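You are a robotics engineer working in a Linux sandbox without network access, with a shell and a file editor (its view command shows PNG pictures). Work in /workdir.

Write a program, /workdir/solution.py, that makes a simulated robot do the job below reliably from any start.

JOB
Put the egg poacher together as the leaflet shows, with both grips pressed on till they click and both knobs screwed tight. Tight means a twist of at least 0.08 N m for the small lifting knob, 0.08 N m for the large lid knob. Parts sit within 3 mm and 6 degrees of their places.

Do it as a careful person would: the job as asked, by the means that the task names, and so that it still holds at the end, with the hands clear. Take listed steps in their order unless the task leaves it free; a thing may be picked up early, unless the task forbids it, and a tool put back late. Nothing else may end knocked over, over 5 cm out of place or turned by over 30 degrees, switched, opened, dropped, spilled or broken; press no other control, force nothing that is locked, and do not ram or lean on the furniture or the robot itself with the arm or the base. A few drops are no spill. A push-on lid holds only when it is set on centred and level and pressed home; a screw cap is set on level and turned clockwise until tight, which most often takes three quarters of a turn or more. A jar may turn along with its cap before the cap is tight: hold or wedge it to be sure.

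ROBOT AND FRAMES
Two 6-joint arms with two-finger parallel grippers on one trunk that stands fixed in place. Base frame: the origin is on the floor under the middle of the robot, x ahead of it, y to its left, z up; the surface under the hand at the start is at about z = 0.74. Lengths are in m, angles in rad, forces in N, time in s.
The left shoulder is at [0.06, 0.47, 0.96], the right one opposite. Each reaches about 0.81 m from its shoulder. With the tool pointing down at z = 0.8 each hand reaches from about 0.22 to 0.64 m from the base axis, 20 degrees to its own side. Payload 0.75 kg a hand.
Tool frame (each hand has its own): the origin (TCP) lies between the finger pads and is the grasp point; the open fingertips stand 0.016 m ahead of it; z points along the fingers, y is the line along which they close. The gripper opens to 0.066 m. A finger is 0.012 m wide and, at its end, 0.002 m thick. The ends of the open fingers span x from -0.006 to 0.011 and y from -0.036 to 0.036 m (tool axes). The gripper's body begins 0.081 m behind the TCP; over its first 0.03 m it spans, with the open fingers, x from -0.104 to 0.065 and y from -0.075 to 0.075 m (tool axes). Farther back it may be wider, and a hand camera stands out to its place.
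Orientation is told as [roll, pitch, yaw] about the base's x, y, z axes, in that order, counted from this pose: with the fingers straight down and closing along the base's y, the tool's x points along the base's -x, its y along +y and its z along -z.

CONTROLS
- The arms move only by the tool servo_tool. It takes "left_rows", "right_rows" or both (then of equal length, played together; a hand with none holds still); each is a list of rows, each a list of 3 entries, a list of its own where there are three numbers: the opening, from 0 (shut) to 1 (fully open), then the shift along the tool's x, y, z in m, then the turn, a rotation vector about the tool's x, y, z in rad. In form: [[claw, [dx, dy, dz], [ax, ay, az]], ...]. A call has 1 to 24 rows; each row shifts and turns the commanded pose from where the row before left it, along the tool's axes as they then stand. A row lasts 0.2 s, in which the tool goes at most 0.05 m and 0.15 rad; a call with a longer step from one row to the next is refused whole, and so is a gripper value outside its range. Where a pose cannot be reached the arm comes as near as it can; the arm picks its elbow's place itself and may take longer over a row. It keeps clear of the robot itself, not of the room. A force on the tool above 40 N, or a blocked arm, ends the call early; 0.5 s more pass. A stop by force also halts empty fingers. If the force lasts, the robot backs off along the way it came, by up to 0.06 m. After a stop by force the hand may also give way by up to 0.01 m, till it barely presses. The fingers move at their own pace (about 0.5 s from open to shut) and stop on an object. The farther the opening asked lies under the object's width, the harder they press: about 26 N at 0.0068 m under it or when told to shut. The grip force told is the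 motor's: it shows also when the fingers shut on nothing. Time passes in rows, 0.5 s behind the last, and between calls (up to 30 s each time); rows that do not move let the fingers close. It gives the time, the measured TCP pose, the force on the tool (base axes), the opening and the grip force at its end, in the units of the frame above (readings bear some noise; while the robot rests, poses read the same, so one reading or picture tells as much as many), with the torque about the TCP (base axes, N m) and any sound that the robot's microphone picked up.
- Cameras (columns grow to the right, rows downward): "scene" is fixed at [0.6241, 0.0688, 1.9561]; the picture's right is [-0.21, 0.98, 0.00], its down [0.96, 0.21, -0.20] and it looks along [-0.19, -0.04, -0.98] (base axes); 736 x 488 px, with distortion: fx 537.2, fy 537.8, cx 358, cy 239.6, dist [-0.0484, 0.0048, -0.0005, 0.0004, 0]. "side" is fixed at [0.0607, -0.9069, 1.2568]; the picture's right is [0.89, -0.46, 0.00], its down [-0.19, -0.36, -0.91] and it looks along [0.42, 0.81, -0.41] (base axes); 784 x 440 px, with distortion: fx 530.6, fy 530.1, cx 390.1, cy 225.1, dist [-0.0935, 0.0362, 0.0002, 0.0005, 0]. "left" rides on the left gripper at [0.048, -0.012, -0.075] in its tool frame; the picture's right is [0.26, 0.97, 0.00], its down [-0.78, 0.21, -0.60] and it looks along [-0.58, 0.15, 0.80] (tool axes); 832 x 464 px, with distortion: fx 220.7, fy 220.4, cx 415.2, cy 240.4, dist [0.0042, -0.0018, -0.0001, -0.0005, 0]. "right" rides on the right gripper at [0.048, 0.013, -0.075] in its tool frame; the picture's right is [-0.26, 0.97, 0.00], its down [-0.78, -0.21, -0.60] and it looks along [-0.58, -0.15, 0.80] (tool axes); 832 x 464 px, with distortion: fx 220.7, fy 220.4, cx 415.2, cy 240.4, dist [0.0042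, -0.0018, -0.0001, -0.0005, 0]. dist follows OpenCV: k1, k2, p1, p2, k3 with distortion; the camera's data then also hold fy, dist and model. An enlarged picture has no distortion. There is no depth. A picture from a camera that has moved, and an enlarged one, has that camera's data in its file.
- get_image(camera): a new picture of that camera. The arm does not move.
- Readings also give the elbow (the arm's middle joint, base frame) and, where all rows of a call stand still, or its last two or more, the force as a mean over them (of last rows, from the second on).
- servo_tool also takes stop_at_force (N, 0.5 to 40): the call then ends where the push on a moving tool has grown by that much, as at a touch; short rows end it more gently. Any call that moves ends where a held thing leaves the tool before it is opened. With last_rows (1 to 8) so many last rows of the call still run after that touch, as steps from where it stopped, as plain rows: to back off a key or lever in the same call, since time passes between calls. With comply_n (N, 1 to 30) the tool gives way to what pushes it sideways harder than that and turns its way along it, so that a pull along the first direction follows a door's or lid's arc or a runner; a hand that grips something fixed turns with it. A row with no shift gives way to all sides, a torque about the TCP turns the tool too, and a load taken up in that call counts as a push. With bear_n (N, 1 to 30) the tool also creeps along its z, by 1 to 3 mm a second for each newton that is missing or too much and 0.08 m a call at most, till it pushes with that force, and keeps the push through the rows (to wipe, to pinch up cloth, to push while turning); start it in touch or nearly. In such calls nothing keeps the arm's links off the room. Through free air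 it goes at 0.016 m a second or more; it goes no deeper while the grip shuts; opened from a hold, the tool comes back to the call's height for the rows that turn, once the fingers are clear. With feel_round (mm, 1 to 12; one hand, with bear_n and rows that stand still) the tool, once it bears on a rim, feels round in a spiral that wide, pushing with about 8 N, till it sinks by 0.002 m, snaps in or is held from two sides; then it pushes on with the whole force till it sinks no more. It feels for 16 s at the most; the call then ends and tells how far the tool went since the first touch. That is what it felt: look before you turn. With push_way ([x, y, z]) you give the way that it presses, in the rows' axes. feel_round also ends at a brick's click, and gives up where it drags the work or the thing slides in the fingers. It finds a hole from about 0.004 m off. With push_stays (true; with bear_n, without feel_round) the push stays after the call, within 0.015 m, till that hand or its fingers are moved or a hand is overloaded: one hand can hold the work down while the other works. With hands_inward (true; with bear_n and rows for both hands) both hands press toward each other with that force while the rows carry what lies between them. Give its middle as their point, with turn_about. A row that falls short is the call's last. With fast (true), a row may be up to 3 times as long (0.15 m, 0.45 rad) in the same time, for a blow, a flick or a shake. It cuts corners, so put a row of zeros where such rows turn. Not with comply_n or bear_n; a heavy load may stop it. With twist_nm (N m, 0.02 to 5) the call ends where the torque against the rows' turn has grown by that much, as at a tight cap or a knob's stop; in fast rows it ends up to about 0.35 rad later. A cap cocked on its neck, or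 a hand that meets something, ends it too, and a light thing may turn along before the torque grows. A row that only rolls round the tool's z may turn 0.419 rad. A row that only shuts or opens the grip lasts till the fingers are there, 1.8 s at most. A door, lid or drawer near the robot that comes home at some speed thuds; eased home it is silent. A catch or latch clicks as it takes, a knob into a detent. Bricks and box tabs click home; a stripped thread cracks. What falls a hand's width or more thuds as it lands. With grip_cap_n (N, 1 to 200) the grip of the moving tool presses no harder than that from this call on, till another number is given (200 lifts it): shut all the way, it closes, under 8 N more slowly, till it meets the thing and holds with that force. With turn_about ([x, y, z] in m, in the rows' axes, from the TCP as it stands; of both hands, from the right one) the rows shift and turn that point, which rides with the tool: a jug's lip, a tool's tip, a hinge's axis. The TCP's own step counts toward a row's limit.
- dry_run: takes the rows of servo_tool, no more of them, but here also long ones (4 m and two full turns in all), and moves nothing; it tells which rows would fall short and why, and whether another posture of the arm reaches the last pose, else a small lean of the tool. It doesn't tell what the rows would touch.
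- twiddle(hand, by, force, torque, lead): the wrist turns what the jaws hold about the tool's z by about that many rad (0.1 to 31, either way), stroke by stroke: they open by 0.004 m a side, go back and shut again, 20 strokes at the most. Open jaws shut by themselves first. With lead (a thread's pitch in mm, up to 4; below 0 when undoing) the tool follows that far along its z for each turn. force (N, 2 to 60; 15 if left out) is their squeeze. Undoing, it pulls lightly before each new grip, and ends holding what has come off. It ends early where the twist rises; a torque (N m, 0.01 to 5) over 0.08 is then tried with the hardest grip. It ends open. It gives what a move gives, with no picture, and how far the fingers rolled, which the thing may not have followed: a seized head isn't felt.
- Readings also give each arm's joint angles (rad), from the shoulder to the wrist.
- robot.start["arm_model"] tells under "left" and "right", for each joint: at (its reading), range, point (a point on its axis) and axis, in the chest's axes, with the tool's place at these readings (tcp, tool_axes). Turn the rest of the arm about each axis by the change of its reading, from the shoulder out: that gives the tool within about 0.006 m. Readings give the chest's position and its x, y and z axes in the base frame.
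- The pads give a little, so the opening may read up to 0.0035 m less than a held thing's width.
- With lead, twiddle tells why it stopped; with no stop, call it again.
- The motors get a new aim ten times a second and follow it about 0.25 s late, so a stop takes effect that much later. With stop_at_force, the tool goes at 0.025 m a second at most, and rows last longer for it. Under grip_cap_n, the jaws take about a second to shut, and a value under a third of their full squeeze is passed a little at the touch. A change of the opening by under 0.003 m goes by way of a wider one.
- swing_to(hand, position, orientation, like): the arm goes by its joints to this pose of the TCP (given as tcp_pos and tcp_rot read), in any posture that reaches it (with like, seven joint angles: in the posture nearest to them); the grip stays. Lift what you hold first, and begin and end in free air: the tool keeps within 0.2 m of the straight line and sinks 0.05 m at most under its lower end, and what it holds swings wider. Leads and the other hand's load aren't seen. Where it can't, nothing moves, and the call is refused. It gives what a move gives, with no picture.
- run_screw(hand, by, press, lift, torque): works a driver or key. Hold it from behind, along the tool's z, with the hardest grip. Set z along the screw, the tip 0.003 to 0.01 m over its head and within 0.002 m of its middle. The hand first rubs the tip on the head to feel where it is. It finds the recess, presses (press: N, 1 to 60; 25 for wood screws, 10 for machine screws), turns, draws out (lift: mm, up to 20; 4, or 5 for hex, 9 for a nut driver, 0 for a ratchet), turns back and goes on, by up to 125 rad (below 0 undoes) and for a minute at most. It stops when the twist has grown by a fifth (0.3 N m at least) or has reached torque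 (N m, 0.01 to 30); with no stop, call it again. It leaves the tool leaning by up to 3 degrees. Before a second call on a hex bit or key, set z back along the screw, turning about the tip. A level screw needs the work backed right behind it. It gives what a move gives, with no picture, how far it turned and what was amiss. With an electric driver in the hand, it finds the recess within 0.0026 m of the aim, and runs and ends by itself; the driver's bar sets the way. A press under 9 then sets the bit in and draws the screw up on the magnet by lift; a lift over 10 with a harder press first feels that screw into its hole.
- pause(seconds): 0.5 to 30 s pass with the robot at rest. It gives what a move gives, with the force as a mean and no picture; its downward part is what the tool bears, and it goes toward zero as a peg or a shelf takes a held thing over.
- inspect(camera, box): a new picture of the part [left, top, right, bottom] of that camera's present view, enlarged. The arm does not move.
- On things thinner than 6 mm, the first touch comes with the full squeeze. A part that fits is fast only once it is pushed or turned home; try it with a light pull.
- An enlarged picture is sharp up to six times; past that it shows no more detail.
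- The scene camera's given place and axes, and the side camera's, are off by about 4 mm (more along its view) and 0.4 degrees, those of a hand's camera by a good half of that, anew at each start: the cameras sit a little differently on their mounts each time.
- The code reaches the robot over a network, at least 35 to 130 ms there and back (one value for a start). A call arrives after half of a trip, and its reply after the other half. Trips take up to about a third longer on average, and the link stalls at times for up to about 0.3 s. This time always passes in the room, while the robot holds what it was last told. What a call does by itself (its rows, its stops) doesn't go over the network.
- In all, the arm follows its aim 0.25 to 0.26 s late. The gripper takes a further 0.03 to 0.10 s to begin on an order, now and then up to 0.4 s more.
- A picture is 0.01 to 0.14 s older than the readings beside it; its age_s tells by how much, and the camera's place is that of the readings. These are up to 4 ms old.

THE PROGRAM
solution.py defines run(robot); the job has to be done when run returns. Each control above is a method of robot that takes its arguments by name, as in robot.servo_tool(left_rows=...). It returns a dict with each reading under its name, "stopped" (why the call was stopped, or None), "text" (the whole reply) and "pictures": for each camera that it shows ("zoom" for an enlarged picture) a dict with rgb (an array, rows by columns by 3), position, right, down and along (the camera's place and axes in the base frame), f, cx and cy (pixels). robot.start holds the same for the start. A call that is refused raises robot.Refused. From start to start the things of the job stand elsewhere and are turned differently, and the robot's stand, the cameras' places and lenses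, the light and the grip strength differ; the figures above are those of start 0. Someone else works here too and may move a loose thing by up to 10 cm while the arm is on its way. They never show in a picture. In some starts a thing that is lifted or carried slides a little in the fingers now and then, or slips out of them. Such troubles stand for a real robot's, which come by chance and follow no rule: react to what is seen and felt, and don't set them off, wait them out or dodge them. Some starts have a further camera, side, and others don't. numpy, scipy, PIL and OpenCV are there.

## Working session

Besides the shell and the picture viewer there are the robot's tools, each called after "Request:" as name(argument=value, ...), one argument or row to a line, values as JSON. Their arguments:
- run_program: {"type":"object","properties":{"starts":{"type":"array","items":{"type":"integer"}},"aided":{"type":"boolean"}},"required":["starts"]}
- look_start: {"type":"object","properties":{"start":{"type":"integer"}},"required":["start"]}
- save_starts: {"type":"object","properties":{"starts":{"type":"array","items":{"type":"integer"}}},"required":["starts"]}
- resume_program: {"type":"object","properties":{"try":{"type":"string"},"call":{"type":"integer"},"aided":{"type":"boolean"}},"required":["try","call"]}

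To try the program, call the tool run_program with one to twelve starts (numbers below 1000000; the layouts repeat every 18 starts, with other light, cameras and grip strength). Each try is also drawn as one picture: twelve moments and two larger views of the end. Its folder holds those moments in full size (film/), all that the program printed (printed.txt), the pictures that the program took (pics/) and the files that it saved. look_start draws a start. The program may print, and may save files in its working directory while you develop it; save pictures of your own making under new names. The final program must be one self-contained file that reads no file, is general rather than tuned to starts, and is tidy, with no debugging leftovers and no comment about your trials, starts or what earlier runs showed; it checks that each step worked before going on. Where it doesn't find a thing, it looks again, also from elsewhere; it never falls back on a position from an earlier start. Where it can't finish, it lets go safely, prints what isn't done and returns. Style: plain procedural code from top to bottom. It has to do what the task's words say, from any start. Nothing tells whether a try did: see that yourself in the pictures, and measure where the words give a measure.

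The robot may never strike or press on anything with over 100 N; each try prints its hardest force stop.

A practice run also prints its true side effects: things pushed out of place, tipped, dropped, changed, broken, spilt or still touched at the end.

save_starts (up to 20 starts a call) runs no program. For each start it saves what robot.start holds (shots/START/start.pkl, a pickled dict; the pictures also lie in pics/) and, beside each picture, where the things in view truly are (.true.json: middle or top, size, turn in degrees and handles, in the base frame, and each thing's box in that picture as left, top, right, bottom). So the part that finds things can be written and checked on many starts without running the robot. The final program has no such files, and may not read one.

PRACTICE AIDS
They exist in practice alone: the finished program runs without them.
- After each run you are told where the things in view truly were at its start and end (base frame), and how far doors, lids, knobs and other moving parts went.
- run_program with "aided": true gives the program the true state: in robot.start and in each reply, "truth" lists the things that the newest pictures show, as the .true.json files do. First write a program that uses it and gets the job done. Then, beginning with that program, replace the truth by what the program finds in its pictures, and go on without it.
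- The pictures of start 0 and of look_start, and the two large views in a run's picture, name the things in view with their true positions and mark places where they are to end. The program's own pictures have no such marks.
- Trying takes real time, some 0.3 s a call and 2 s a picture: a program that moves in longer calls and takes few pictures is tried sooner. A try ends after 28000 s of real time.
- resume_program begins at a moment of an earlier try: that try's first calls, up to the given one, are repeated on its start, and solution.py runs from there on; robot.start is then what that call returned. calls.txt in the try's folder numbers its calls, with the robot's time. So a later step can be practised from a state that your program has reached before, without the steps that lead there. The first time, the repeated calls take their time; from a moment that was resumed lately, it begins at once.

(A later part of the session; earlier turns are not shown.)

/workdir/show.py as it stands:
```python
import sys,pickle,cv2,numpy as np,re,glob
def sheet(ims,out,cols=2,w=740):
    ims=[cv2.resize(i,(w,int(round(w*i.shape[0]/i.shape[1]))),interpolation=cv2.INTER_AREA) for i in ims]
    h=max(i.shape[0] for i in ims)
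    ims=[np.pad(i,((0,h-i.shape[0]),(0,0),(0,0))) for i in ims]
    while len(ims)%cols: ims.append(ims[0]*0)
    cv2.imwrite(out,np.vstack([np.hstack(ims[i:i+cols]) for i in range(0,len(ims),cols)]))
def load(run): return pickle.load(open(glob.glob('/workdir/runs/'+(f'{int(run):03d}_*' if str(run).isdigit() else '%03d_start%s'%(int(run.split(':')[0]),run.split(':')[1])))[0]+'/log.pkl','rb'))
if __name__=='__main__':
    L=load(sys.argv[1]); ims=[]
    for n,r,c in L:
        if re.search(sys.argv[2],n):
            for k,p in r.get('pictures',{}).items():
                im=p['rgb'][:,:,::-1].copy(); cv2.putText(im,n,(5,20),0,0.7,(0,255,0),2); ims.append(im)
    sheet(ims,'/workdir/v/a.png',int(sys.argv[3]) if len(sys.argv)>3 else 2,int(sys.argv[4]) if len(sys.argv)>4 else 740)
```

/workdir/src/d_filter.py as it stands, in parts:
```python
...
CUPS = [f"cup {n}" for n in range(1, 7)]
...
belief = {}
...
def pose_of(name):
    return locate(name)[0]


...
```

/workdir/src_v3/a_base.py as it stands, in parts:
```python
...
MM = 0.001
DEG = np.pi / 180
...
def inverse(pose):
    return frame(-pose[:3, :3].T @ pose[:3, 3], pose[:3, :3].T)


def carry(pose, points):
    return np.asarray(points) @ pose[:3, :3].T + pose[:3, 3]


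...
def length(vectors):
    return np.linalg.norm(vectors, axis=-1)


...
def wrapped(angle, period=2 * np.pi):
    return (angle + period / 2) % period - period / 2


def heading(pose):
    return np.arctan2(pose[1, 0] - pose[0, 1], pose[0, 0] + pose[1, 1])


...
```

```bash
cd /workdir && cat src/j_job.py; cat devtail.py
```

```text
# ---------------------------------------------------------------- the job

# For each kind of part: what it sits on, how far out and how high (mm), in which directions and turned by how much.
SEATS = {"grip": ("pan", 150, 50.7, (0, 180), (0, 180)),
         "plate": ("pan", 0, 47.1, range(0, 360, 15), (0,)),
         "small knob": ("plate", 0, 15.2, range(0, 360, 15), (0,)),
         "cup": ("plate", 76, -24.4, range(30, 360, 60), (0,)),
         "lid": ("pan", 0, 56.5, range(0, 360, 15), (0,)),
         "large knob": ("lid", 0, 60.8, range(0, 360, 15), (0,))}
THREAD_LENGTH = 6 * MM
TIGHT_TWIST = 0.16
ATTEMPTS = 10


def free_seats(name):
    """The part's base, and the poses in its frame where the part may sit."""
    base, out, height, ways, spins = SEATS[KIND[name]]
    seats = [frame(axes=turn_z(way * DEG)) @ frame([out * MM, 0, height * MM], turn_z(spin * DEG))
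             for way in ways for spin in spins]
    taken = [belief["value"][other] for other in known()
             if other != name and KIND[other] == KIND[name] and mounted(other)]
    return base, [seat for seat in seats if all(length(seat[:3, 3] - pose[:3, 3]) > 0.02 for pose in taken)]


def seat_poses(name):
    base, seats = free_seats(name)
    return [level(pose_of(base)) @ seat for seat in seats]


def mounted(name):
    return belief["holder"][name] == SEATS[KIND[name]][0]


def seat_miss(name):
    """How far a part is beside and above its nearest seat, and how far it is tilted and turned from it."""
    miss = min((gap(seat, pose_of(name)) for seat in seat_poses(name)),
               key=lambda miss: length(miss[:3]) + 0.01 * length(miss[3:]))
    return np.array([length(miss[:2]), miss[2], length(miss[3:5]), abs(miss[5])])


def set_on(name, limits, biases=0):
    """Takes a part to a seat, by way of the board if need be, and checks it against the limits of its seat_miss."""
    cost, hand, hold, index = plan_move(name, seat_poses(name), biases)
    if cost > 2 * EASY:
        put_on_board(name, seat_poses(name))
        stand_upright(name)
        cost, hand, hold, index = plan_move(name, seat_poses(name), biases)
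    if cost > USABLE:
        raise Mishap(f"no hand can bring the {name} to its place")
    dbg("PLAN", name, hand, "cost %.1f pitch %.0f" % (cost, np.arctan2(-hold[2, 0], -hold[2, 2]) / DEG))
    base, seats = free_seats(name)
    deliver(hand, name, hold, base, seats[index])
    fit = fit_of(name, *glance(hand, base), unseen=1)
    dbg("MISS", name, seat_miss(name) / UN[1:5], drive["heard"])
    if name not in GRIPS and (fit < 0.42 or np.any(np.abs(seat_miss(name)) > np.multiply(limits, [MM, MM, DEG, DEG]))):
        hand_over(name, None, HANDLED)
        if fit < 0.6:
            forget(name)
        raise Mishap(f"the {name} does not sit in its place")


def get_bearings():
    """Finds the parts, and learns from a few views how each arm is bent."""
    survey("board", *LARGE)
    for hand in HANDS:
        for place, yaw in (((0.32, 0.22, 1.06), 0), ((0.4, 0.3, 0.93), 0.6), ((0.42, 0.2, 0.92), -2.0)):
            travel(hand, tool_pose(np.array(place) * [1, SIDE[hand], 1], yaw * SIDE[hand]), opening=FULL_OPENING)
            glance(hand)
        park(hand)


def find_slot(name):
    """Looks at both sides of a grip, and settles in which face its slot is."""
    faces = []
    for side in (-1, 1):
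        cost, hand, pose = plan_view(name, UP + 0.7 * side * np.cross(pose_of(name)[:3, 1], UP))
        dbg("VIEW", name, hand, "cost %.1f" % cost, pose[:3, 3])
        if cost < EASY:
            park(OTHER[hand])
            travel(hand, pose, opening=FULL_OPENING)
            examine(hand, name)
            faces += slot_faces(close_up(hand, name, pose_of(name)), name)
    dbg("FACES", [(f.round(1).tolist(), round(float(c), 2)) for f, c in faces])
    pose = pose_of(name)

    def likelihood(roll):
        slot = -(pose[:3, :3] @ turn([0, roll, 0]))[:, 2]
        return sum(2.5 * clear - 0.4 for out, clear in faces if out @ slot > 0.7) - 0.1 * slot[2] + 0.15 * np.cos(2 * roll)

    pose = turned_about_middle("grip", pose, max(np.radians([0, 90, 180, 270]), key=likelihood) * pose[:3, 1])
    belief["value"][name] = pose @ frame(axes=turn_z(np.pi * (pose[2, 0] < -0.7)))


def stand_upright(name):
    """Finds a part if it is missing, and rights it if it has fallen over."""
    if name not in known():
        survey(name)
    for _ in range(6):
        if name in GRIPS and belief["holder"][name] is None:
            find_slot(name)
        if not posture(name):
            return
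        put_on_board(name)
    raise Mishap(f"the {name} does not stay upright")


def fit_grip(name):
    if not mounted(name):
        stand_upright(name)
        set_on(name, (3, 3, 6, 6))


def fit_cover(name):
    """Lays the plate or the lid into the pan."""
    if not mounted(name):
        stand_upright(name)
        set_on(name, (4, 2.5, 1.5, 180))


def sweep(name, plan, start, end, centre, shift=0):
    """The track on which the hand of a plan swings round a knob from one yaw to another, shifting as it goes."""
    hand, pitch, _, _ = plan
    return [joints_for(hand, frame(centre + share * shift) @ hold_pose(name, start + share * (end - start), pitch))
            for share in np.linspace(0, 1, int(abs(end - start) / 0.135) + 3)[1:]]


def stroke(name, plan, shift, push, **options):
    """Grips a mounted knob, turns it clockwise and brings the open hand back; tells whether the twist stopped it."""
    hand, pitch, first, last = plan
    centre = place_of(name)
    settle(hand, frame(centre) @ hold_pose(name, first, pitch), 2.5 * MM)
    before = pose_of(hand)
    reply = follow(hand, sweep(name, plan, first, last, centre, shift), push, opening=0, **options)
    turned, gripped = -gap(before, pose_of(hand))[5], holds(hand, name)
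    centre[:2] = (pose_of(hand) @ inverse(hold_pose(name, 0, pitch)))[:2, 3]
    follow(hand, sweep(name, plan, first - turned, first, centre), opening=width_of(name) + 14 * MM)
    dbg("stroke %.0f of %.0f" % (turned / DEG, (first - last) / DEG), reply[hand + "_force"], reply[hand + "_ft_torque"], reply[hand + "_grip_width"])
    return gripped and bool(reply["stopped"])


def reach_knob(name):
    """Brings the open hand that turns this knob best around it, and returns the plan for its strokes."""
    plan = hand, pitch, first, _ = plan_strokes(name)
    dbg("STROKES", hand, np.array(plan[1:]) / DEG)
    park(OTHER[hand])
    travel(hand, frame(place_of(name) + 0.03 * UP) @ hold_pose(name, first, pitch), place_of(name)[2] + 0.08,
           opening=width_of(name) + 14 * MM)
    expect(glance(hand, "pan"), "pan")
    settle(hand, frame(place_of(name) + 0.018 * UP) @ hold_pose(name, first, pitch), 4 * MM)
    return plan


def rescue_knob(name):
    """Takes the plate out again if the knob has fallen through it, and the knob out of the pan."""
    def in_pan():
        return length((place_of(name) - place_of("pan"))[:2]) < 0.11 and belief["holder"][name] is None

    if mounted("plate") and (name not in known() or in_pan() and relief(standing(name), 1)[
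            cells(carry(pose_of(name), SHAPES[name]["middle"]))] < place_of("plate")[2]):
        if name in known():
            forget(name)
        put_on_board("plate", seat_poses("plate"))
    stand_upright(name)
    if in_pan() and not mounted("plate"):
        put_on_board(name, seat_poses("plate"))
        stand_upright(name)
    fit_cover("plate")


def fit_knob(name):
    base, _, height, _, _ = SEATS[name]
    if not mounted(name):
        if base == "plate":
            rescue_knob(name)
        stand_upright(name)
        set_on(name, (3, 8.5, 8, 180))
        believe(name, frame((height * MM + np.clip(seat_miss(name)[1], 0, THREAD_LENGTH)) * UP),
                [0.1 * MM, 0.1 * MM, MM, 0.1 * DEG, 0.1 * DEG, 0], base)
    plan = hand, _, first, last = reach_knob(name)
    anchor, stops = place_of("pan"), 0
    for _ in range(40):
        home = seat_miss(name)[1] < 0.8 * MM
        shift = np.clip((anchor - place_of(name)) * [1, 1, 0], -2.5 * MM, 2.5 * MM)
        stops += stroke(name, plan, shift, 2 + 2 * home, **{"twist_nm": TIGHT_TWIST} if home else {})
        jostled(base)
        doubt(name, [0, 0, 0.4 * MM, 0, 0, 0])
        doubt(base, [0, 0, 0, 0, 0, 15 * DEG * home])
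        views = glance(hand, base)
        expect(views, "pan")
        if fit_of(name, *views, unseen=1) < 0.3:
            forget(name)
            raise Mishap(f"the {name} came off its stud")
        dbg("gap %.2f" % (seat_miss(name)[1] / MM), "base", seat_miss(base) / UN[1:5], "pan", (place_of("pan") - anchor) / MM)
        if stops == 2:
            return withdraw(hand)
    raise Mishap(f"the {name} does not get tight")


def swing_cover(knob, plan, angle):
    """Lifts the plate or the lid a little by its knob, turns it clockwise and sets it down in the pan's middle."""
    name, (hand, pitch, first, last) = SEATS[knob][0], plan
    start, seat = (first + last + angle) / 2, frame(SEATS[name][2] * MM * UP, turn_z(heading(belief["value"][name]) - angle))

    def tool(height):
        return shifted(level(pose_of("pan")) @ seat, height * MM * UP) @ inverse(belief["value"][name])

    yaw = heading(pose_of(hand) @ inverse(hold_pose(knob, 0, pitch)))
    follow(hand, sweep(knob, plan, start + wrapped(yaw - start), start, place_of(knob)))
    settle(hand, frame(place_of(knob)) @ hold_pose(knob, start, pitch), 1.5 * MM)
    hand_over(name, hand, HANDLED)
    try:
        lifted = shifted(pose_of(hand), 7 * MM * UP)
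        go(hand, shifted(lifted, 3 * MM * UP), 0.003, opening=0)
        settle(hand, lifted, 2 * MM)
        follow(hand, sweep(knob, plan, start, start - angle, place_of(knob), (place_of("pan") - place_of(name)) * [1, 1, 0]))
        jostled("pan")
        doubt_turn(name, angle / 5)
        check_load(hand, name, "pan")
        rep("swung0", hand, name, level(pose_of("pan")) @ seat)
        settle(hand, tool(4), 1.1 * MM, place_of(name))
        rep("swung", hand, name, level(pose_of("pan")) @ seat)
        go(hand, tool(0), 0.001, place_of(name), push=3)
    finally:
        hand_over(name, "pan", HANDLED)
    play(hand, [], opening=width_of(knob) + 14 * MM)
    expect(glance(hand, name), name)


def turn_cover(knob, angle):
    """Turns the plate or the lid clockwise by its knob, and leaves it in the middle of the pan."""
    name = SEATS[knob][0]
    plan = hand, _, first, last = reach_knob(knob)
    for count in range(8):
        if angle < 2.5 * DEG and seat_miss(name)[0] < (1.3 + count / 5) * MM:
            break
        before = heading(belief["value"][name])
        swing_cover(knob, plan, np.clip(angle, 0, first - last + 6 * DEG))
        angle += wrapped(heading(belief["value"][name]) - before) * (name == "plate")
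        dbg(name, "left %.1f" % (angle / DEG), seat_miss(name) / UN[1:5])
    withdraw(hand)
    glance(hand, name)


def plate_skew():
    """How far the plate has to turn clockwise for its holes to stand to the grips as in the leaflet."""
    return (heading(belief["value"]["plate"]) + 3.5 * DEG) % (60 * DEG) - 3.5 * DEG


def askew_cups():
    return [name for name in CUPS if not mounted(name) or np.any(seat_miss(name) > [2.3 * MM, 2 * MM, 3 * DEG, 3.5 * DEG])]


def fit_cups():
    """Fills the holes that the hands reach, and turns the plate on for the others, until all sits true."""
    for _ in range(24):
        skew, loose = plate_skew(), [name for hand in HANDS for name in held_by(hand)] or askew_cups()
        if (skew > 2.5 * DEG or seat_miss("plate")[0] > 2.2 * MM) and not any(map(held_by, HANDS)):
            turn_cover("small knob", skew)
            continue
        if not loose:
            return
        for name in loose:
            stand_upright(name)
        # The far holes come first, since the near ones stay within reach when the plate turns.
        biases = {name: [-10 * seat[0, 3] for seat in seat_poses(name)] for name in loose}
        plans = {name: plan_move(name, seat_poses(name), biases[name]) for name in loose}
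        name = min(loose, key=lambda name: plans[name][0] + 1.5 * (plans[name][1] == "right"))
        dbg("CUPS", "; ".join("%s %.1f %s" % (n, p[0], p[1]) for n, p in plans.items()), "|", "; ".join("%s" % np.round(seat_miss(n) / UN[1:5], 1) for n in CUPS if mounted(n)))
        reachable = hold_costs(name, hold_choices(name), seat_poses(name), 4 * MM).min() < EASY
        if plans[name][0] > 2 * EASY and (mounted(name) or not reachable) and belief["holder"][name] not in HANDS:
            turn_cover("small knob", skew + 60 * DEG)
            continue
        set_on(name, (4, 3, 5, 20), biases[name])
    raise Mishap("the cups do not sit true")


def centre_lid():
    if seat_miss("lid")[0] > 1.2 * MM:
        turn_cover("large knob", 10 * DEG)
    if seat_miss("lid")[0] > 2.2 * MM:
        raise Mishap("the lid is off centre")


STEPS = [("finding the parts", get_bearings),
         ("pressing on the first grip", fit_grip, "grip 1"),
         ("pressing on the second grip", fit_grip, "grip 2"),
         ("laying in the cup plate", fit_cover, "plate"),
         ("screwing on the lifting knob", fit_knob, "small knob"),
         ("setting in the cups", fit_cups),
         ("putting on the lid", fit_cover, "lid"),
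         ("screwing on the lid knob", fit_knob, "large knob"),
         ("centring the lid", centre_lid)]


def persist(step, *names):
    """Does a step; after a mishap it looks at everything anew and tries again."""
    for attempts_left in reversed(range(ATTEMPTS)):
        try:
            if attempts_left < ATTEMPTS - 1:
                recover()
            return step(*names)
        except Mishap as mishap:
            dbg("MISHAP", mishap)
            if not attempts_left:
                raise
            print(f"Trying again: {mishap}.")


def clear_hands():
    for hand in HANDS:
        try:
            for name in held_by(hand):
                put_on_board(name)
            if drive[hand]["opening"] == 0:
                play(hand, [], opening=grip_width(hand) + 0.01)
            park(hand)
        except Mishap as mishap:
            print(f"The {hand} hand is not clear: {mishap}.")


def run(robot):
    start_belief(robot.start)
    start_drive(robot)
    for index, (_, step, *names) in enumerate(STEPS):
        try:
            persist(step, *names)
        except (Mishap, robot.Refused) as trouble:
            print(f"Stopped: {trouble}. Not done: {', '.join(entry[0] for entry in STEPS[index:])}.")
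            break
    else:
        print("The poacher is put together.")
    clear_hands()


# ---- development wrapper
import pickle, time, traceback, os, copy
np.set_printoptions(precision=2, suppress=True, linewidth=200)
UN = np.repeat([MM, DEG], 3)
DEV = {"n": 0, "truth": []}
TK={'poaching pan':'pan','cup plate':'plate','poaching cup':'cup','poacher lid':'lid','pan grip':'grip','small lifting knob':'small knob','large lid knob':'large knob','long beech board':'board'}
def dbg(*a):
    with open("dbg.txt", "a") as f: print("[%d %.0fs]" % (DEV["n"], belief["reading"]["time_s"] if belief else 0), *a, file=f)
def _pack(r):
    r = dict(r)
    if r.get("pictures"): r["pictures"] = {k: dict(p, rgb=cv2.imencode(".png", p["rgb"])[1]) for k, p in r["pictures"].items()}
    return r
class Proxy:
    def __init__(s, robot):
        s.robot, s.start, s.Refused = robot, robot.start, robot.Refused
        s.f = open("rec.pkl", "wb"); pickle.dump(("start", {}, _pack(robot.start)), s.f)
    def __getattr__(s, name):
        def call(**kw):
            DEV["n"] += 1
            r = getattr(s.robot, name)(**kw)
            pickle.dump((name, kw, _pack(r)), s.f); s.f.flush()
            extra = [x for x in r["text"].split("\n") if not x.startswith(("left_", "right_", "chest", "time", "taken", "left joints allow", "right joints allow", "stops so far", "stopped")) and "of its own" not in x]
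            if extra or r["stopped"]: dbg("  >>", name, r["stopped"], extra)
            if r.get("pictures") and "truth" in r: DEV["truth"] = r["truth"]
            return r
        return call
def truth_init(truth):
    for t in truth:
        n = [n for n in THINGS if KIND[n] == TK[t['name']] and n not in belief["value"]][0]
        R = turn_z((t['yaw']+90*('board' in t['name']))*DEG) @ turn([0, np.pi/2*(t['tilt'] == 90), 0]); loose = 0 < t['tilt'] < 80
        T = frame(np.array(t['centre']) - R @ UP*t['size'][2]/2, R)
        if t['tilt'] == 0: T[2, 3] = t['foot_top_z'][0]
        believe(n, T, [1*MM+loose*4*MM]*2+[(3 if loose else 0.3)*MM]+[(5 if loose else 0.1)*DEG]*2+[1*DEG])
def rep(tag,h,n,goal): dbg(tag,'d',np.round(gap(goal,pose_of(n))/UN,1),'F',belief['reading'][h+'_force'],belief['reading'][h+'_ft_torque'],'w',grip_width(h))
def zoomat(cam,p,size):
    robot=drive['robot']
    if cam not in DEV: DEV[cam]=robot.get_image(camera=cam)['pictures'][cam]
    pic=DEV[cam]; sh=make_shot('scene',pic); q=carry(inverse(camera_pose(pic)),p); c=project(sh,q); r=size/q[2]*sh['focal'][0]*np.array([1.5,1])
    robot.inspect(camera=cam,box=[int(x) for x in np.r_[np.maximum(c-r,0),np.minimum(c+r,sh['size'])]])
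def calibrate(robot):
    start_belief(robot.start); start_drive(robot); truth_init(robot.start['truth'])
    for h in HANDS: observe(make_shot(h,robot.start['pictures'][h]),THINGS[1:]+[h])
    for h in HANDS: park(h)
    for h in HANDS:
        for p,y in(([0.4,0.3,0.92],0.6),([0.42,0.2,0.9],-2.0)):
            travel(h,tool_pose(np.array(p)*[1,SIDE[h],1],y*SIDE[h]),0.9); glance(h)
        park(h)
def checkpoint(name):
    state = dict(belief={k: v for k, v in belief.items() if k != "reading"}, drive={k: v for k, v in drive.items() if k != "robot"})
    pickle.dump(state, open("ck_%s.pkl" % name, "wb")); dbg("CHECKPOINT", name, "call", DEV["n"])
def restore(robot, path, n=0):
    DEV["n"] = n
    state = pickle.load(open(path, "rb")); belief.update(state["belief"], reading=robot.start); drive.update(state["drive"], robot=robot); take_reading(robot.start)
def save_overlay(shot, lines, label):
    im = np.uint8(255*(shot['image'][:, :, ::-1]/255).clip(0, 1)**0.75).copy()
    for n, l in lines.items():
        for p, w in zip(l['pixels'], l['on edge']):
            cv2.circle(im, tuple(np.int32(p*16)), 10, (0, 255, 0) if w > 0.25 else (255, 0, 255), -1, cv2.LINE_AA, 4)
    os.makedirs("ov", exist_ok=True); cv2.imwrite("ov/%03d.jpg" % DEV["n"], im, [1, 92])
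_observe = observe
def observe(shot, names):
    before = {n: pose_of(n) for n in names}; L = _observe(shot, names)
    dbg("  obs", shot["camera"][:5].strip() + "Z" * (not shot["dist"].any()), "; ".join("%s %.2f/%d" % (n, l["on edge"].mean(), 10*l["share"]) + (" d%s" % np.round(gap(before[n], pose_of(n))/UN, 1) if np.abs(gap(before[n], pose_of(n))/UN).max() > 0.8 else "") for n, l in L.items()))
    save_overlay(shot, L, "")
    return L
_persist = persist
def persist(step, *names):
    dbg("STEP", step.__name__, *names); checkpoint("%s%s" % (step.__name__, "".join(names).replace(" ", "")))
    if step.__name__ in globals().get("STOP_AT", ()): raise Mishap("dev stop")
    return _persist(step, *names)
def resume_at(robot, run, ck, n):
    import glob
    restore(robot, glob.glob('/workdir/runs/%s/ck_%s.pkl' % (run, ck))[0], n)
    k = [i for i, e in enumerate(STEPS) if e[1].__name__ + "".join(e[2:]).replace(" ", "") == ck][0]
    try:
        for e in STEPS[k:]: persist(*e[1:])
    except Mishap as m: print(m)
    clear_hands()
_run = run
def run(robot):
    t = time.time(); c = time.process_time()
    try: _run(Proxy(robot))
    except Exception: dbg(traceback.format_exc()); print(traceback.format_exc()[-600:])
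    try: dbg("FINAL", "; ".join("%s %s" % (n, np.round(seat_miss(n) / UN[1:5], 1)) for n in THINGS[2:] if mounted(n)), "skew %.1f" % (plate_skew() / DEG))
    except Exception: pass
    dbg("END real %.0f cpu %.0f" % (time.time()-t, time.process_time()-c))
```

```bash
cd /workdir; cat d.sh; cat ed.py; cat replay.py; ls runs | tail -20
```

```text
#!/bin/bash
# d.sh 014:1 [dir]: compact debug log;  K=regex keeps only those things in obs lines
sed -E 's/ +/ /g; s/\[ /[/g; s/ \]/]/g; s/ camera//; s/(cup|grip) ([0-9])/\1\2/g; s/small knob/sk/g; s/large knob/lk/g; s/-0\.([] ])/0\1/g; s/([0-9])\.([] ])/\1\2/g' ${2:-/workdir/runs}/${1/:/_start}/dbg.txt | grep -v CHECKPOINT | python3 -c "
import sys,re,os
K=os.environ.get('K','.')
for l in sys.stdin:
    m=re.match(r'(.* obs \w+ )(.*)',l)
    if m: l=m[1]+'; '.join(p for p in m[2].split('; ') if re.match(K,p))
    print(l.rstrip()[:240])
" 2>/dev/null
def sub(f,a,b):
    import glob
    f=(glob.glob('/workdir/src/'+f+'*')+['/workdir/'+f])[0]
    s=open(f).read(); assert s.count(a)==1,(f,a,s.count(a)); open(f,'w').write(s.replace(a,b))
def between(f,a,b,new):
    import glob
    f=(glob.glob('/workdir/src/'+f+'*')+['/workdir/'+f])[0]; s=open(f).read(); i=s.index(a); j=s.index(b,i) if b else len(s); open(f,'w').write(s[:i]+new+s[j:])
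"""replay.py RUN [hook.py]: runs the current src on the recorded replies of a run; log in /tmp/rp/RUN/dbg.txt"""
import sys, os, glob, pickle, shutil
os.environ['OMP_NUM_THREADS']='1'; os.environ['OPENBLAS_NUM_THREADS']='1'
for _f in sorted(glob.glob('/workdir/src/*.py'))+['/workdir/devtail.py']: exec(compile(open(_f).read(),_f,'exec'))
def records(path):
    f=open(glob.glob('/workdir/runs/'+path)[0]+'/rec.pkl','rb'); out=[]
    while True:
        try: out.append(pickle.load(f))
        except Exception: return out
def unpacked(r):
    return dict(r,pictures={k:dict(p,rgb=cv2.imdecode(p['rgb'],1)) for k,p in r['pictures'].items()}) if r.get('pictures') else r
class End(BaseException): pass
def key(kw):
    h=[k for k in kw if k.endswith('_rows')][0]; return h, kw[h][0][0]==0
class Replay:
    class Refused(Exception): pass
    def __init__(s,recs,last=10**9): s.recs=recs[:last+1]; s.i=0; s.start=s.last=unpacked(recs[0][2]); s.key=None; s.off=0
    def step(s):
        s.i+=1; DEV['n']=s.i+s.off
        if s.i>=len(s.recs): raise End
        n,kw,r=s.recs[s.i]
        if n=='servo_tool': s.last=r; s.key=key(kw)
        return unpacked(r)
    def peek(s):
        if s.i+1>=len(s.recs): raise End
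        return s.recs[s.i+1]
    def servo_tool(s,**kw):
        if key(kw)!=s.key:
            while s.peek()[0]=='servo_tool' and key(s.peek()[1])!=key(kw): take_reading(s.step())
        if s.peek()[0]=='servo_tool' and key(s.peek()[1])==key(kw): return s.step()
        return s.last
    def get_image(s,camera):
        while not(s.peek()[0]=='get_image' and s.peek()[1]['camera']==camera):
            n=s.peek()[0]; r=s.step()
            if n=='servo_tool': take_reading(r)
        return s.step()
    def inspect(s,camera,box):
        j=s.i+1; best=None
        for k in list(range(s.i+1,min(s.i+30,len(s.recs))))+list(range(s.i,0,-1))[:30]:
            if s.recs[k][0]=='inspect' and all(s.recs[m][0]=='inspect' for m in range(min(k,s.i+1),max(k,s.i)+1)):
                d=np.abs(np.array(s.recs[k][1]['box'])-box).sum()
                if best is None or d<best[0]: best=d,k
        if best is None: raise End
        if best[1]>s.i: s.i=best[1]; DEV['n']=s.i+s.off
        return unpacked(s.recs[best[1]][2])
Proxy=lambda r:r
def replay(name,last=10**9):
    name=name.replace(':','_start')
    d='/tmp/rp/'+name; shutil.rmtree(d,ignore_errors=True); os.makedirs(d); os.chdir(d); DEV['n']=0
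    try: run(Replay(records(name),last))
    except End: pass
if __name__=='__main__':
    if len(sys.argv)>2 and sys.argv[2].endswith('.py'): exec(open('/workdir/'+sys.argv[2]).read())
    else: replay(sys.argv[1],*map(int,sys.argv[2:]))
013_start6
013_start9
014_start1
014_start10
014_start15
014_start2
014_start3
014_start5
014_start7
014_start8
015_start1
015_start10
015_start15
015_start2
015_start7
015_start8
016_start10
017_start10
018_start10
019_start10
```

```bash
cd /workdir && cat pics.py raw.py tr.sh; ls runs/015_start10 runs/015_start10/ov | head -40; ls shots | head -50
```

```text
import sys,glob,cv2,re
from show import sheet
import os
if os.path.exists('/workdir/v/a.png'): os.remove('/workdir/v/a.png')
fs=sorted(f for f in glob.glob('/workdir/runs/%s/%s/*.*g'%(sys.argv[1].replace(':','_start'),sys.argv[2])) if re.search(sys.argv[3],f.split('/')[-1]))
ims=[]
for f in fs:
    im=cv2.imread(f); cv2.putText(im,f.split('/')[-1][:-4],(5,22),0,0.8,(0,255,0),2); ims.append(im)
print(len(fs)); sheet(ims,'/workdir/v/a.png',int(sys.argv[4]),int(sys.argv[5]))
"""raw.py cols width gamma RUN:start:call,call ... -> v/a.png"""
import sys,pickle,cv2,os,numpy as np
from show import sheet
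if os.path.exists('v/a.png'): os.remove('v/a.png')
ims=[]
for a in sys.argv[4:]:
    r,s,cs=a.split(':'); cs=[int(c) for c in cs.split(',')]; f=open(f'runs/{r}_start{s}/rec.pkl','rb')
    for i in range(max(cs)+1):
        n,kw,rep=pickle.load(f)
        if i in cs:
            im=np.uint8(255*(cv2.imdecode(list(rep['pictures'].values())[0]['rgb'],1)[:,:,::-1]/255)**float(sys.argv[3])).copy()
            cv2.putText(im,f'{r}:{s}:{i}',(5,22),0,0.8,(0,255,0),2); ims.append(im)
sheet(ims,'v/a.png',int(sys.argv[1]),int(sys.argv[2]))
grep -E ' TR |EST|played|stroke|swung|Error|left [-0-9]' runs/${1/:/_start}/dbg.txt | grep -v obs | python3 -c "
import sys,re
last=''
for l in sys.stdin:
    l=l.rstrip()
    if 'played' in l: tag=l.split('played')[1][:9]; continue
    if ' TR img' in l:
        b=l.split('img')[1]
        if b!=last: print(l[:5],globals().get('tag',''),b)
        last=b
    else: print(l[:170])
" | sed 's/  */ /g'
runs/015_start10:
calls.txt
ck_fit_coverlid.pkl
ck_fit_coverplate.pkl
ck_fit_cups.pkl
ck_fit_gripgrip1.pkl
ck_fit_gripgrip2.pkl
ck_fit_knobsmallknob.pkl
ck_get_bearings.pkl
dbg.txt
film
film.png
ov
pics
printed.txt
rec.pkl
solution.py

runs/015_start10/ov:
018.jpg
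020.jpg
022.jpg
025.jpg
027.jpg
029.jpg
032.jpg
035.jpg
038.jpg
040.jpg
045.jpg
048.jpg
049.jpg
051.jpg
052.jpg
053.jpg
062.jpg
063.jpg
066.jpg
070.jpg
074.jpg
0
1
10
11
12
13
14
15
16
17
2
3
4
5
6
7
8
9
```

```bash
cd /workdir && K='lid|pan' ./d.sh 015:10 | awk -F'[][ ]' '$2>=495 && $2<=570' | cut -c1-200 | head -90; python3 raw.py 2 800 0.8 015:10:509,542
```

```text
[495 671s] push0 d [0.2 -0.8 0.3 0.3 0.1 -0.1] F [1.3, 1.8, 2.8] [-0.05, 0.06, -0.05] w 0.0027
[496 671s] obs sceneZ pan 0.94/4; lid 0.12/0
[497 671s] obs right pan 0.76/0; lid 0.14/1
[497 671s] seated d [0 -0.3 0.5 0.7 0.2 0.6] F [1.3, 1.8, 2.8] [-0.05, 0.06, -0.05] w 0.0027
[500 675s] obs sceneZ pan 0.94/4; lid 0.08/0
[501 675s] obs right pan 0.90/1; lid 0.13/1
[501 675s] MISS cup2 [0.53 -0.04 0.28 1.11]
[501 675s] STEP fit_cover lid
[501 675s] PLAN lid right cost 0.6 pitch 35
[503 680s] obs sceneZ lid 0.07/7
[504 680s] obs right lid 0.14/4
[504 680s] MISHAP the lid is not where it was
[509 688s] cand lid 0.91 [497 -244 752] 0
[509 688s] find lid 0.91 (array([470., -212., 825]), 0, 0, 45)
[511 688s] PLAN lid right cost 0.6 pitch 35
[514 695s] obs sceneZ pan 0.98/1; lid 0.53/8 d[14.2 -10.3 -36.6 4.8 -0.4 0.1]
[515 695s] obs right pan 0.82/3; lid 0.17/3
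[515 695s] MISHAP the lid is not where it was
[519 701s] cand lid 0.92 [497 -244 752] 0
[519 701s] find lid 0.92 (array([470., -212., 825]), 0, 0, 45)
[521 701s] PLAN lid right cost 0.6 pitch 35
[524 708s] obs sceneZ pan 0.97/1; lid 0.65/7 d[21 -25.7 -62.1 -0.2 -0.4 0]
[525 708s] obs right pan 0.82/3; lid 0.81/3 d[6.2 -9.1 -11.2 2 0.6 0.1]
[525 708s] MISHAP the lid lies otherwise than planned
[531 714s] PLAN lid right cost 0.6 pitch 35
[534 721s] obs sceneZ lid 0.91/7 d[-0.4 3.1 -0.2 -1.8 -0.3 0.3]
[535 721s] obs right lid 0.85/4
[537 723s] obs sceneZ pan 0.97/1; lid 0.88/6
[538 723s] obs right pan 0.61/1; lid 0.84/4
[542 728s] obs sceneZ pan 0.97/1; lid 0.92/6
[543 728s] obs right pan 0.52/1; lid 0.86/2
[543 728s] inhand [-0.63 0 -0.26 -0.04 -0.3 -0.02] 0.021
[545 733s] obs sceneZ pan 0.06/2; lid 0.19/6
[546 733s] obs right pan 0.22/1; lid 0.19/3
[546 733s] MISHAP the lid is not where it should be
[548 737s] >> servo_tool stopped in row 5 (right hand): the force on the tool passed its limit at 40 N (the readings are from after the stop); the commanded pose is now the measured one []
[548 738s] MISHAP stopped in row 5 (right hand): the force on the tool passed its limit at 40 N (the readings are from after the stop); the commanded pose is now the measured one
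[552 743s] cand pan 0.91 [569 216 752] 0
[552 743s] find pan 0.91 (array([569., 216., 752]), -82, 0, 12)
[553 743s] REST lid right cost 0.0 [441.88 -355.35 752] 31 0
[553 743s] inhand [0 0 0 0 0 0] 0.0212
[556 751s] obs sceneZ lid 0.98/6 d[-6.9 -22.9 2.1 -22 6.6 1.2]
[557 751s] obs right lid 0.84/4
[559 754s] obs sceneZ lid 0.96/7
[560 754s] obs right lid 0.79/4
[561 755s] lined d [-1.9 1.2 10.4 0.5 0.3 0.5] F [0.2, -0.4, -1.3] [0.03, 0.02, 0.07] w 0.0212
[562 756s] enter d [1 0.4 6.7 0.5 -0.2 -0.2] F [1.5, 0.1, -2.0] [0.04, 0.05, 0.06] w 0.0212
[563 757s] push0 d [-0.5 0.8 0.2 0.6 0 -0.2] F [-1.8, 0.3, 0.7] [-0.13, 0.07, 0.01] w 0.0212
[568 764s] cand lid 0.95 [442 -355 751] 0
[568 764s] find lid 0.95 (array([441., -355., 752]), 0, 0, 12)
[570 764s] MISHAP no hand can bring the lid to its place
```

View /workdir/v/a.png

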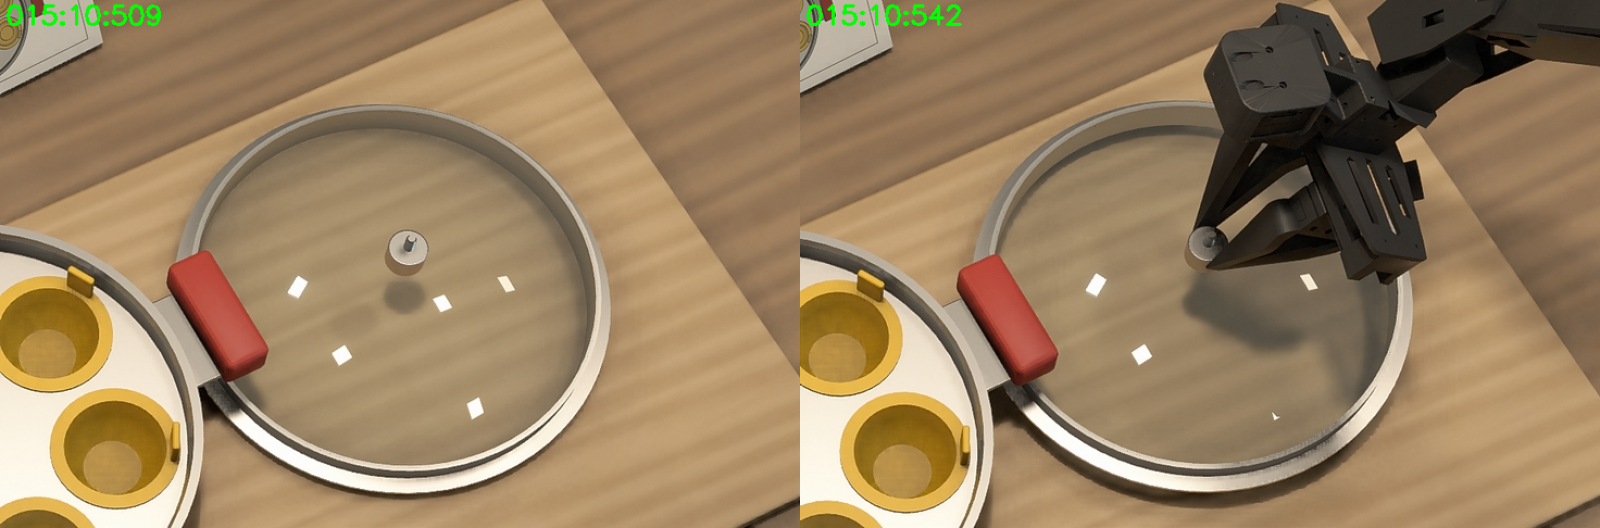

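```bash
cd /workdir && for s in 1 2 7 8 15; do echo "== $s"; ./d.sh 015:$s | awk '/STEP fit_cover lid/{f=1} f' | grep -E 'MISS|FINAL|gap|STEP|lid left' | cut -c1-230 | (head -3; echo ...; tail -6); done; ./d.sh 015:15 | grep -E 'CUPS' | tail -1
```

```text
== 1
[2114 2444s] STEP fit_cover lid
[2142 2474s] MISS lid [0.76 0.65 0.15 0.25]
[2142 2474s] STEP fit_knob lk
...
== 2
[536 690s] STEP fit_cover lid
[577 736s] MISS lid [1.33 0.52 0.06 0.23]
[577 736s] STEP fit_knob lk
...
== 7
[1115 1306s] STEP fit_cover lid
[1168 1362s] MISS lid [1.34 0.43 0.1 0.25]
[1168 1362s] STEP fit_knob lk
...
== 8
[969 1177s] STEP fit_cover lid
[1018 1232s] MISS lid [1.79 0.47 0.06 1.25]
[1018 1232s] STEP fit_knob lk
...
== 15
[700 890s] STEP fit_cover lid
[738 930s] MISS lid [0.79 2.16 1.3 0.38]
[738 930s] STEP fit_knob lk
...
[659 848s] CUPS {'cup1': (np.float64(3.5), 'right')}
```

```bash
cd /workdir; for s in 1 2 7 8 15; do echo "== $s"; ./d.sh 015:$s | awk '/STEP fit_cover lid/{f=1} f' | grep -E 'MISS|FINAL|gap|STEP|lid left' | cut -c1-250 | tail -6; done; ./d.sh 015:15 | grep -E 'MISS cup'
```

```text
== 1
[2219 2615s] gap 0.21 base [1.42 0.54 0.15 3.45] pan [-1.73 0.34 0]
[2224 2621s] gap 0.22 base [2.17 0.54 0.17 2.31] pan [-1.89 0.2 0.19]
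[2225 2624s] STEP centre_lid
[2235 2633s] lid left 0.7 [1.59 0.55 0.17 5.19]
[2239 2637s] lid left -0.0 [0.75 0.62 0.15 3.37]
[2243 2643s] FINAL plate [1.3 0.2 0.1 1.1]; lid [0.8 0.6 0.1 0.5]; grip1 [0.1 0.6 0.2 0.3]; grip2 [0.2 0.3 0.3 0.1]; cup1 [0.9 0.3 0.1 0.2]; cup2 [1.4 0.3 0.1 2.7]; cup3 [1.1 0.2 0.4 0.4]; cup4 [0.1 0.3 0.4 2.6]; cup5 [1.9 0.3 0.4 0.4]; cup
== 2
[654 860s] gap 0.70 base [1.73 0.31 0.16 7.24] pan [-2.92 1.7 -0.13]
[659 870s] gap 0.39 base [1.99 0.4 0.16 0.27] pan [-2.25 1.09 -0.2]
[664 878s] gap 0.21 base [1.31 0.43 0.14 6.51] pan [-2.23 1.12 -0.24]
[668 882s] gap 0.23 base [0.77 0.47 0.15 1.64] pan [-2.21 1.16 -0.33]
[669 884s] STEP centre_lid
[670 888s] FINAL plate [0.9 -0.1 0.2 1.1]; lid [0.8 0.5 0.2 1.6]; grip1 [0.4 0.1 0.3 0.1]; grip2 [0.2 0.8 0.5 0]; cup1 [0.6 0.5 0.3 1.9]; cup2 [2.1 0.4 0.2 0.3]; cup3 [0.9 0.1 0.5 2.8]; cup4 [0.9 0.1 0.2 0.4]; cup5 [1 0.3 0.3 2.2]; cup6 [1.
== 7
[1240 1491s] gap 0.27 base [1.98 0.55 0.09 7.38] pan [-5.38 3.57 -0.07]
[1245 1499s] gap 0.09 base [1 0.65 0.08 2.61] pan [-5.27 3.63 -0.38]
[1250 1505s] gap 0.01 base [2.04 0.7 0.08 3.63] pan [-5.34 3.98 -0.5]
[1251 1508s] STEP centre_lid
[1260 1516s] lid left 0.2 [1.39 0.83 0.11 2.53]
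[1264 1522s] FINAL plate [1.4 0.1 0.2 1.2]; lid [1.4 0.9 0.1 2.8]; grip1 [0.2 0.4 1 0.2]; grip2 [0.5 0.5 1 0.5]; cup1 [0.7 0.1 0.3 3]; cup2 [0.4 0.1 0.1 1.3]; cup3 [0.7 0.3 0.1 0.7]; cup4 [0.9 -0.1 0.2 1.7]; cup5 [0.7 0.3 0.3 2.4]; cup6 [1.
== 8
[1096 1368s] gap 0.46 base [1.94 0.46 0.14 1.52] pan [-0.24 0.24 -0.38]
[1100 1375s] gap 0.28 base [1.7 0.5 0.17 3.74] pan [0.19 -0.62 -0.34]
[1105 1381s] gap 0.29 base [2.17 0.48 0.24 6.97] pan [0.19 -0.59 -0.28]
[1106 1384s] STEP centre_lid
[1116 1393s] lid left 0.8 [0.89 0.54 0.08 5.63]
[1120 1400s] FINAL plate [1.1 0.2 0.1 0.1]; lid [0.9 0.5 0.1 6]; grip1 [0.4 0.4 1.1 0.2]; grip2 [0.3 0.4 0.9 0.1]; cup1 [0.8 0.8 0.4 1.4]; cup2 [1 -0.1 0.2 1]; cup3 [0.2 0 0.7 0.1]; cup4 [0.6 0.2 0.1 0.7]; cup5 [0.4 0.4 0.1 1.9]; cup6 [1.7 
== 15
[826 1074s] gap 0.32 base [1.04 0.25 0.1 0.02] pan [-0.5 -0.1 -0.13]
[830 1082s] gap 0.12 base [1.78 0.24 0.15 0.57] pan [-0.43 -0.1 -0.12]
[835 1089s] gap 0.09 base [1.87 0.27 0.18 4.67] pan [-0.48 0.05 -0.09]
[836 1092s] STEP centre_lid
[846 1100s] lid left -0.0 [0.58 0.3 0.18 0.49]
[850 1107s] FINAL plate [1 0 0.1 1.3]; lid [0.6 0.3 0.2 0.7]; grip1 [0.3 0.3 0.6 0.6]; grip2 [0.3 0.4 0.8 0.1]; cup1 [0.5 0.3 0 0.2]; cup2 [0.9 0.2 0.3 2]; cup3 [1 0.5 0.4 1.5]; cup4 [0.1 0.4 0.2 0.2]; cup5 [0.6 0.1 0.2 5.1]; cup6 [1.3 0.5 
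[389 552s] MISS cup1 [0.9 -0.34 0.1 1.16]
[433 596s] MISS cup6 [1.23 0.09 0.17 0.64]
[461 626s] MISS cup5 [0.87 0.14 1.4 0.22]
[493 659s] MISS cup4 [0.86 -0.08 0.25 0.18]
[543 719s] MISS cup3 [0.73 -0.18 0.28 0.03]
[574 751s] MISS cup2 [0.73 0.22 0.15 0.43]
[659 848s] MISS cup3 [0.22 0.26 0.34 0.69]
[700 890s] MISS cup1 [0.38 0.21 0.33 0.19]
```

```bash
cd /workdir && cat > hk.py <<'EOF'
import pickle,glob
for s in (1,2,7,8,15):
    print("start",s)
    for ck in ("fit_coverlid","fit_knoblargeknob","centre_lid"):
        st=pickle.load(open(f'/workdir/runs/015_start{s}/ck_{ck}.pkl','rb'))['belief']; belief.update(st)
        out=[]
        for c in CUPS:
            T=inverse(pose_of('pan'))@pose_of(c); tab=carry(T,np.array([[32.85,7.9,45],[32.85,-7.9,45]])*MM)
            v=belief['value'][c]; a=np.round((np.arctan2(v[1,3],v[0,3])/DEG-30)/60)*60+30
            out.append("%4.1f r%.1f"%(wrapped(heading(v)-a*DEG)/DEG,length(tab[:,:2]).max()/MM))
        print("  %-18s"%ck," | ".join(out), "plate %.1f"%(heading(belief['value']['plate'])/DEG))
EOF
python3 replay.py x hk.py
```

```text
start 1
  fit_coverlid        0.1 r108.7 | -2.8 r109.6 | -1.8 r112.5 | -3.0 r110.9 |  0.4 r108.9 |  0.0 r109.5 plate 1.2
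  fit_knoblargeknob  -0.0 r108.6 | -2.8 r109.6 | -0.5 r111.1 | -2.8 r110.9 |  0.2 r108.9 |  0.0 r109.4 plate 1.2
  centre_lid         -0.2 r108.6 | -2.7 r109.7 | -0.3 r109.6 | -2.6 r110.6 |  0.4 r108.9 |  0.2 r109.1 plate 1.1
start 2
  fit_coverlid       -2.1 r109.3 |  0.2 r111.1 |  2.7 r110.5 | -0.4 r109.2 |  1.1 r109.3 |  0.5 r109.9 plate 1.0
  fit_knoblargeknob  -2.1 r109.2 |  0.2 r111.1 |  2.7 r110.4 | -0.4 r109.3 |  2.1 r107.6 |  0.1 r109.8 plate 1.0
  centre_lid         -1.9 r108.7 |  0.3 r110.9 |  2.8 r110.4 | -0.4 r109.3 |  2.2 r107.6 |  0.1 r109.7 plate 1.1
start 7
  fit_coverlid        3.4 r111.7 |  2.0 r109.5 | -0.7 r109.9 | -1.4 r108.6 | -0.4 r110.1 |  0.0 r109.6 plate -58.8
  fit_knoblargeknob   3.6 r110.5 |  1.1 r109.4 | -0.8 r110.0 | -1.6 r108.6 | -0.4 r110.1 |  0.1 r109.6 plate -58.8
  centre_lid          3.0 r110.4 |  1.3 r109.0 | -0.7 r110.0 | -1.7 r108.6 |  2.3 r110.5 | -0.1 r109.4 plate -58.8
start 8
  fit_coverlid       -0.4 r111.4 | -0.9 r108.9 | -0.2 r112.5 |  0.7 r110.2 |  1.2 r109.8 | -0.3 r109.8 plate -60.0
  fit_knoblargeknob  -1.4 r109.9 | -1.1 r107.1 |  0.8 r111.5 |  0.7 r110.1 |  1.8 r108.8 |  0.1 r106.8 plate -60.0
  centre_lid         -1.4 r109.8 | -1.0 r107.1 |  0.2 r110.9 |  0.7 r110.0 |  1.9 r108.8 |  0.2 r106.8 plate -59.9
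start 15
  fit_coverlid        0.2 r109.4 |  2.4 r110.2 |  0.6 r108.6 | -0.3 r110.2 |  0.4 r110.3 | -0.1 r112.0 plate -178.7
  fit_knoblargeknob  -0.2 r109.3 |  2.2 r110.2 |  1.7 r106.9 | -0.4 r108.0 |  0.4 r110.3 | -0.1 r110.8 plate -178.7
  centre_lid         -0.2 r109.3 |  2.0 r110.1 |  1.5 r107.0 | -0.2 r107.9 |  5.1 r110.9 |  0.3 r110.5 plate -178.7
```

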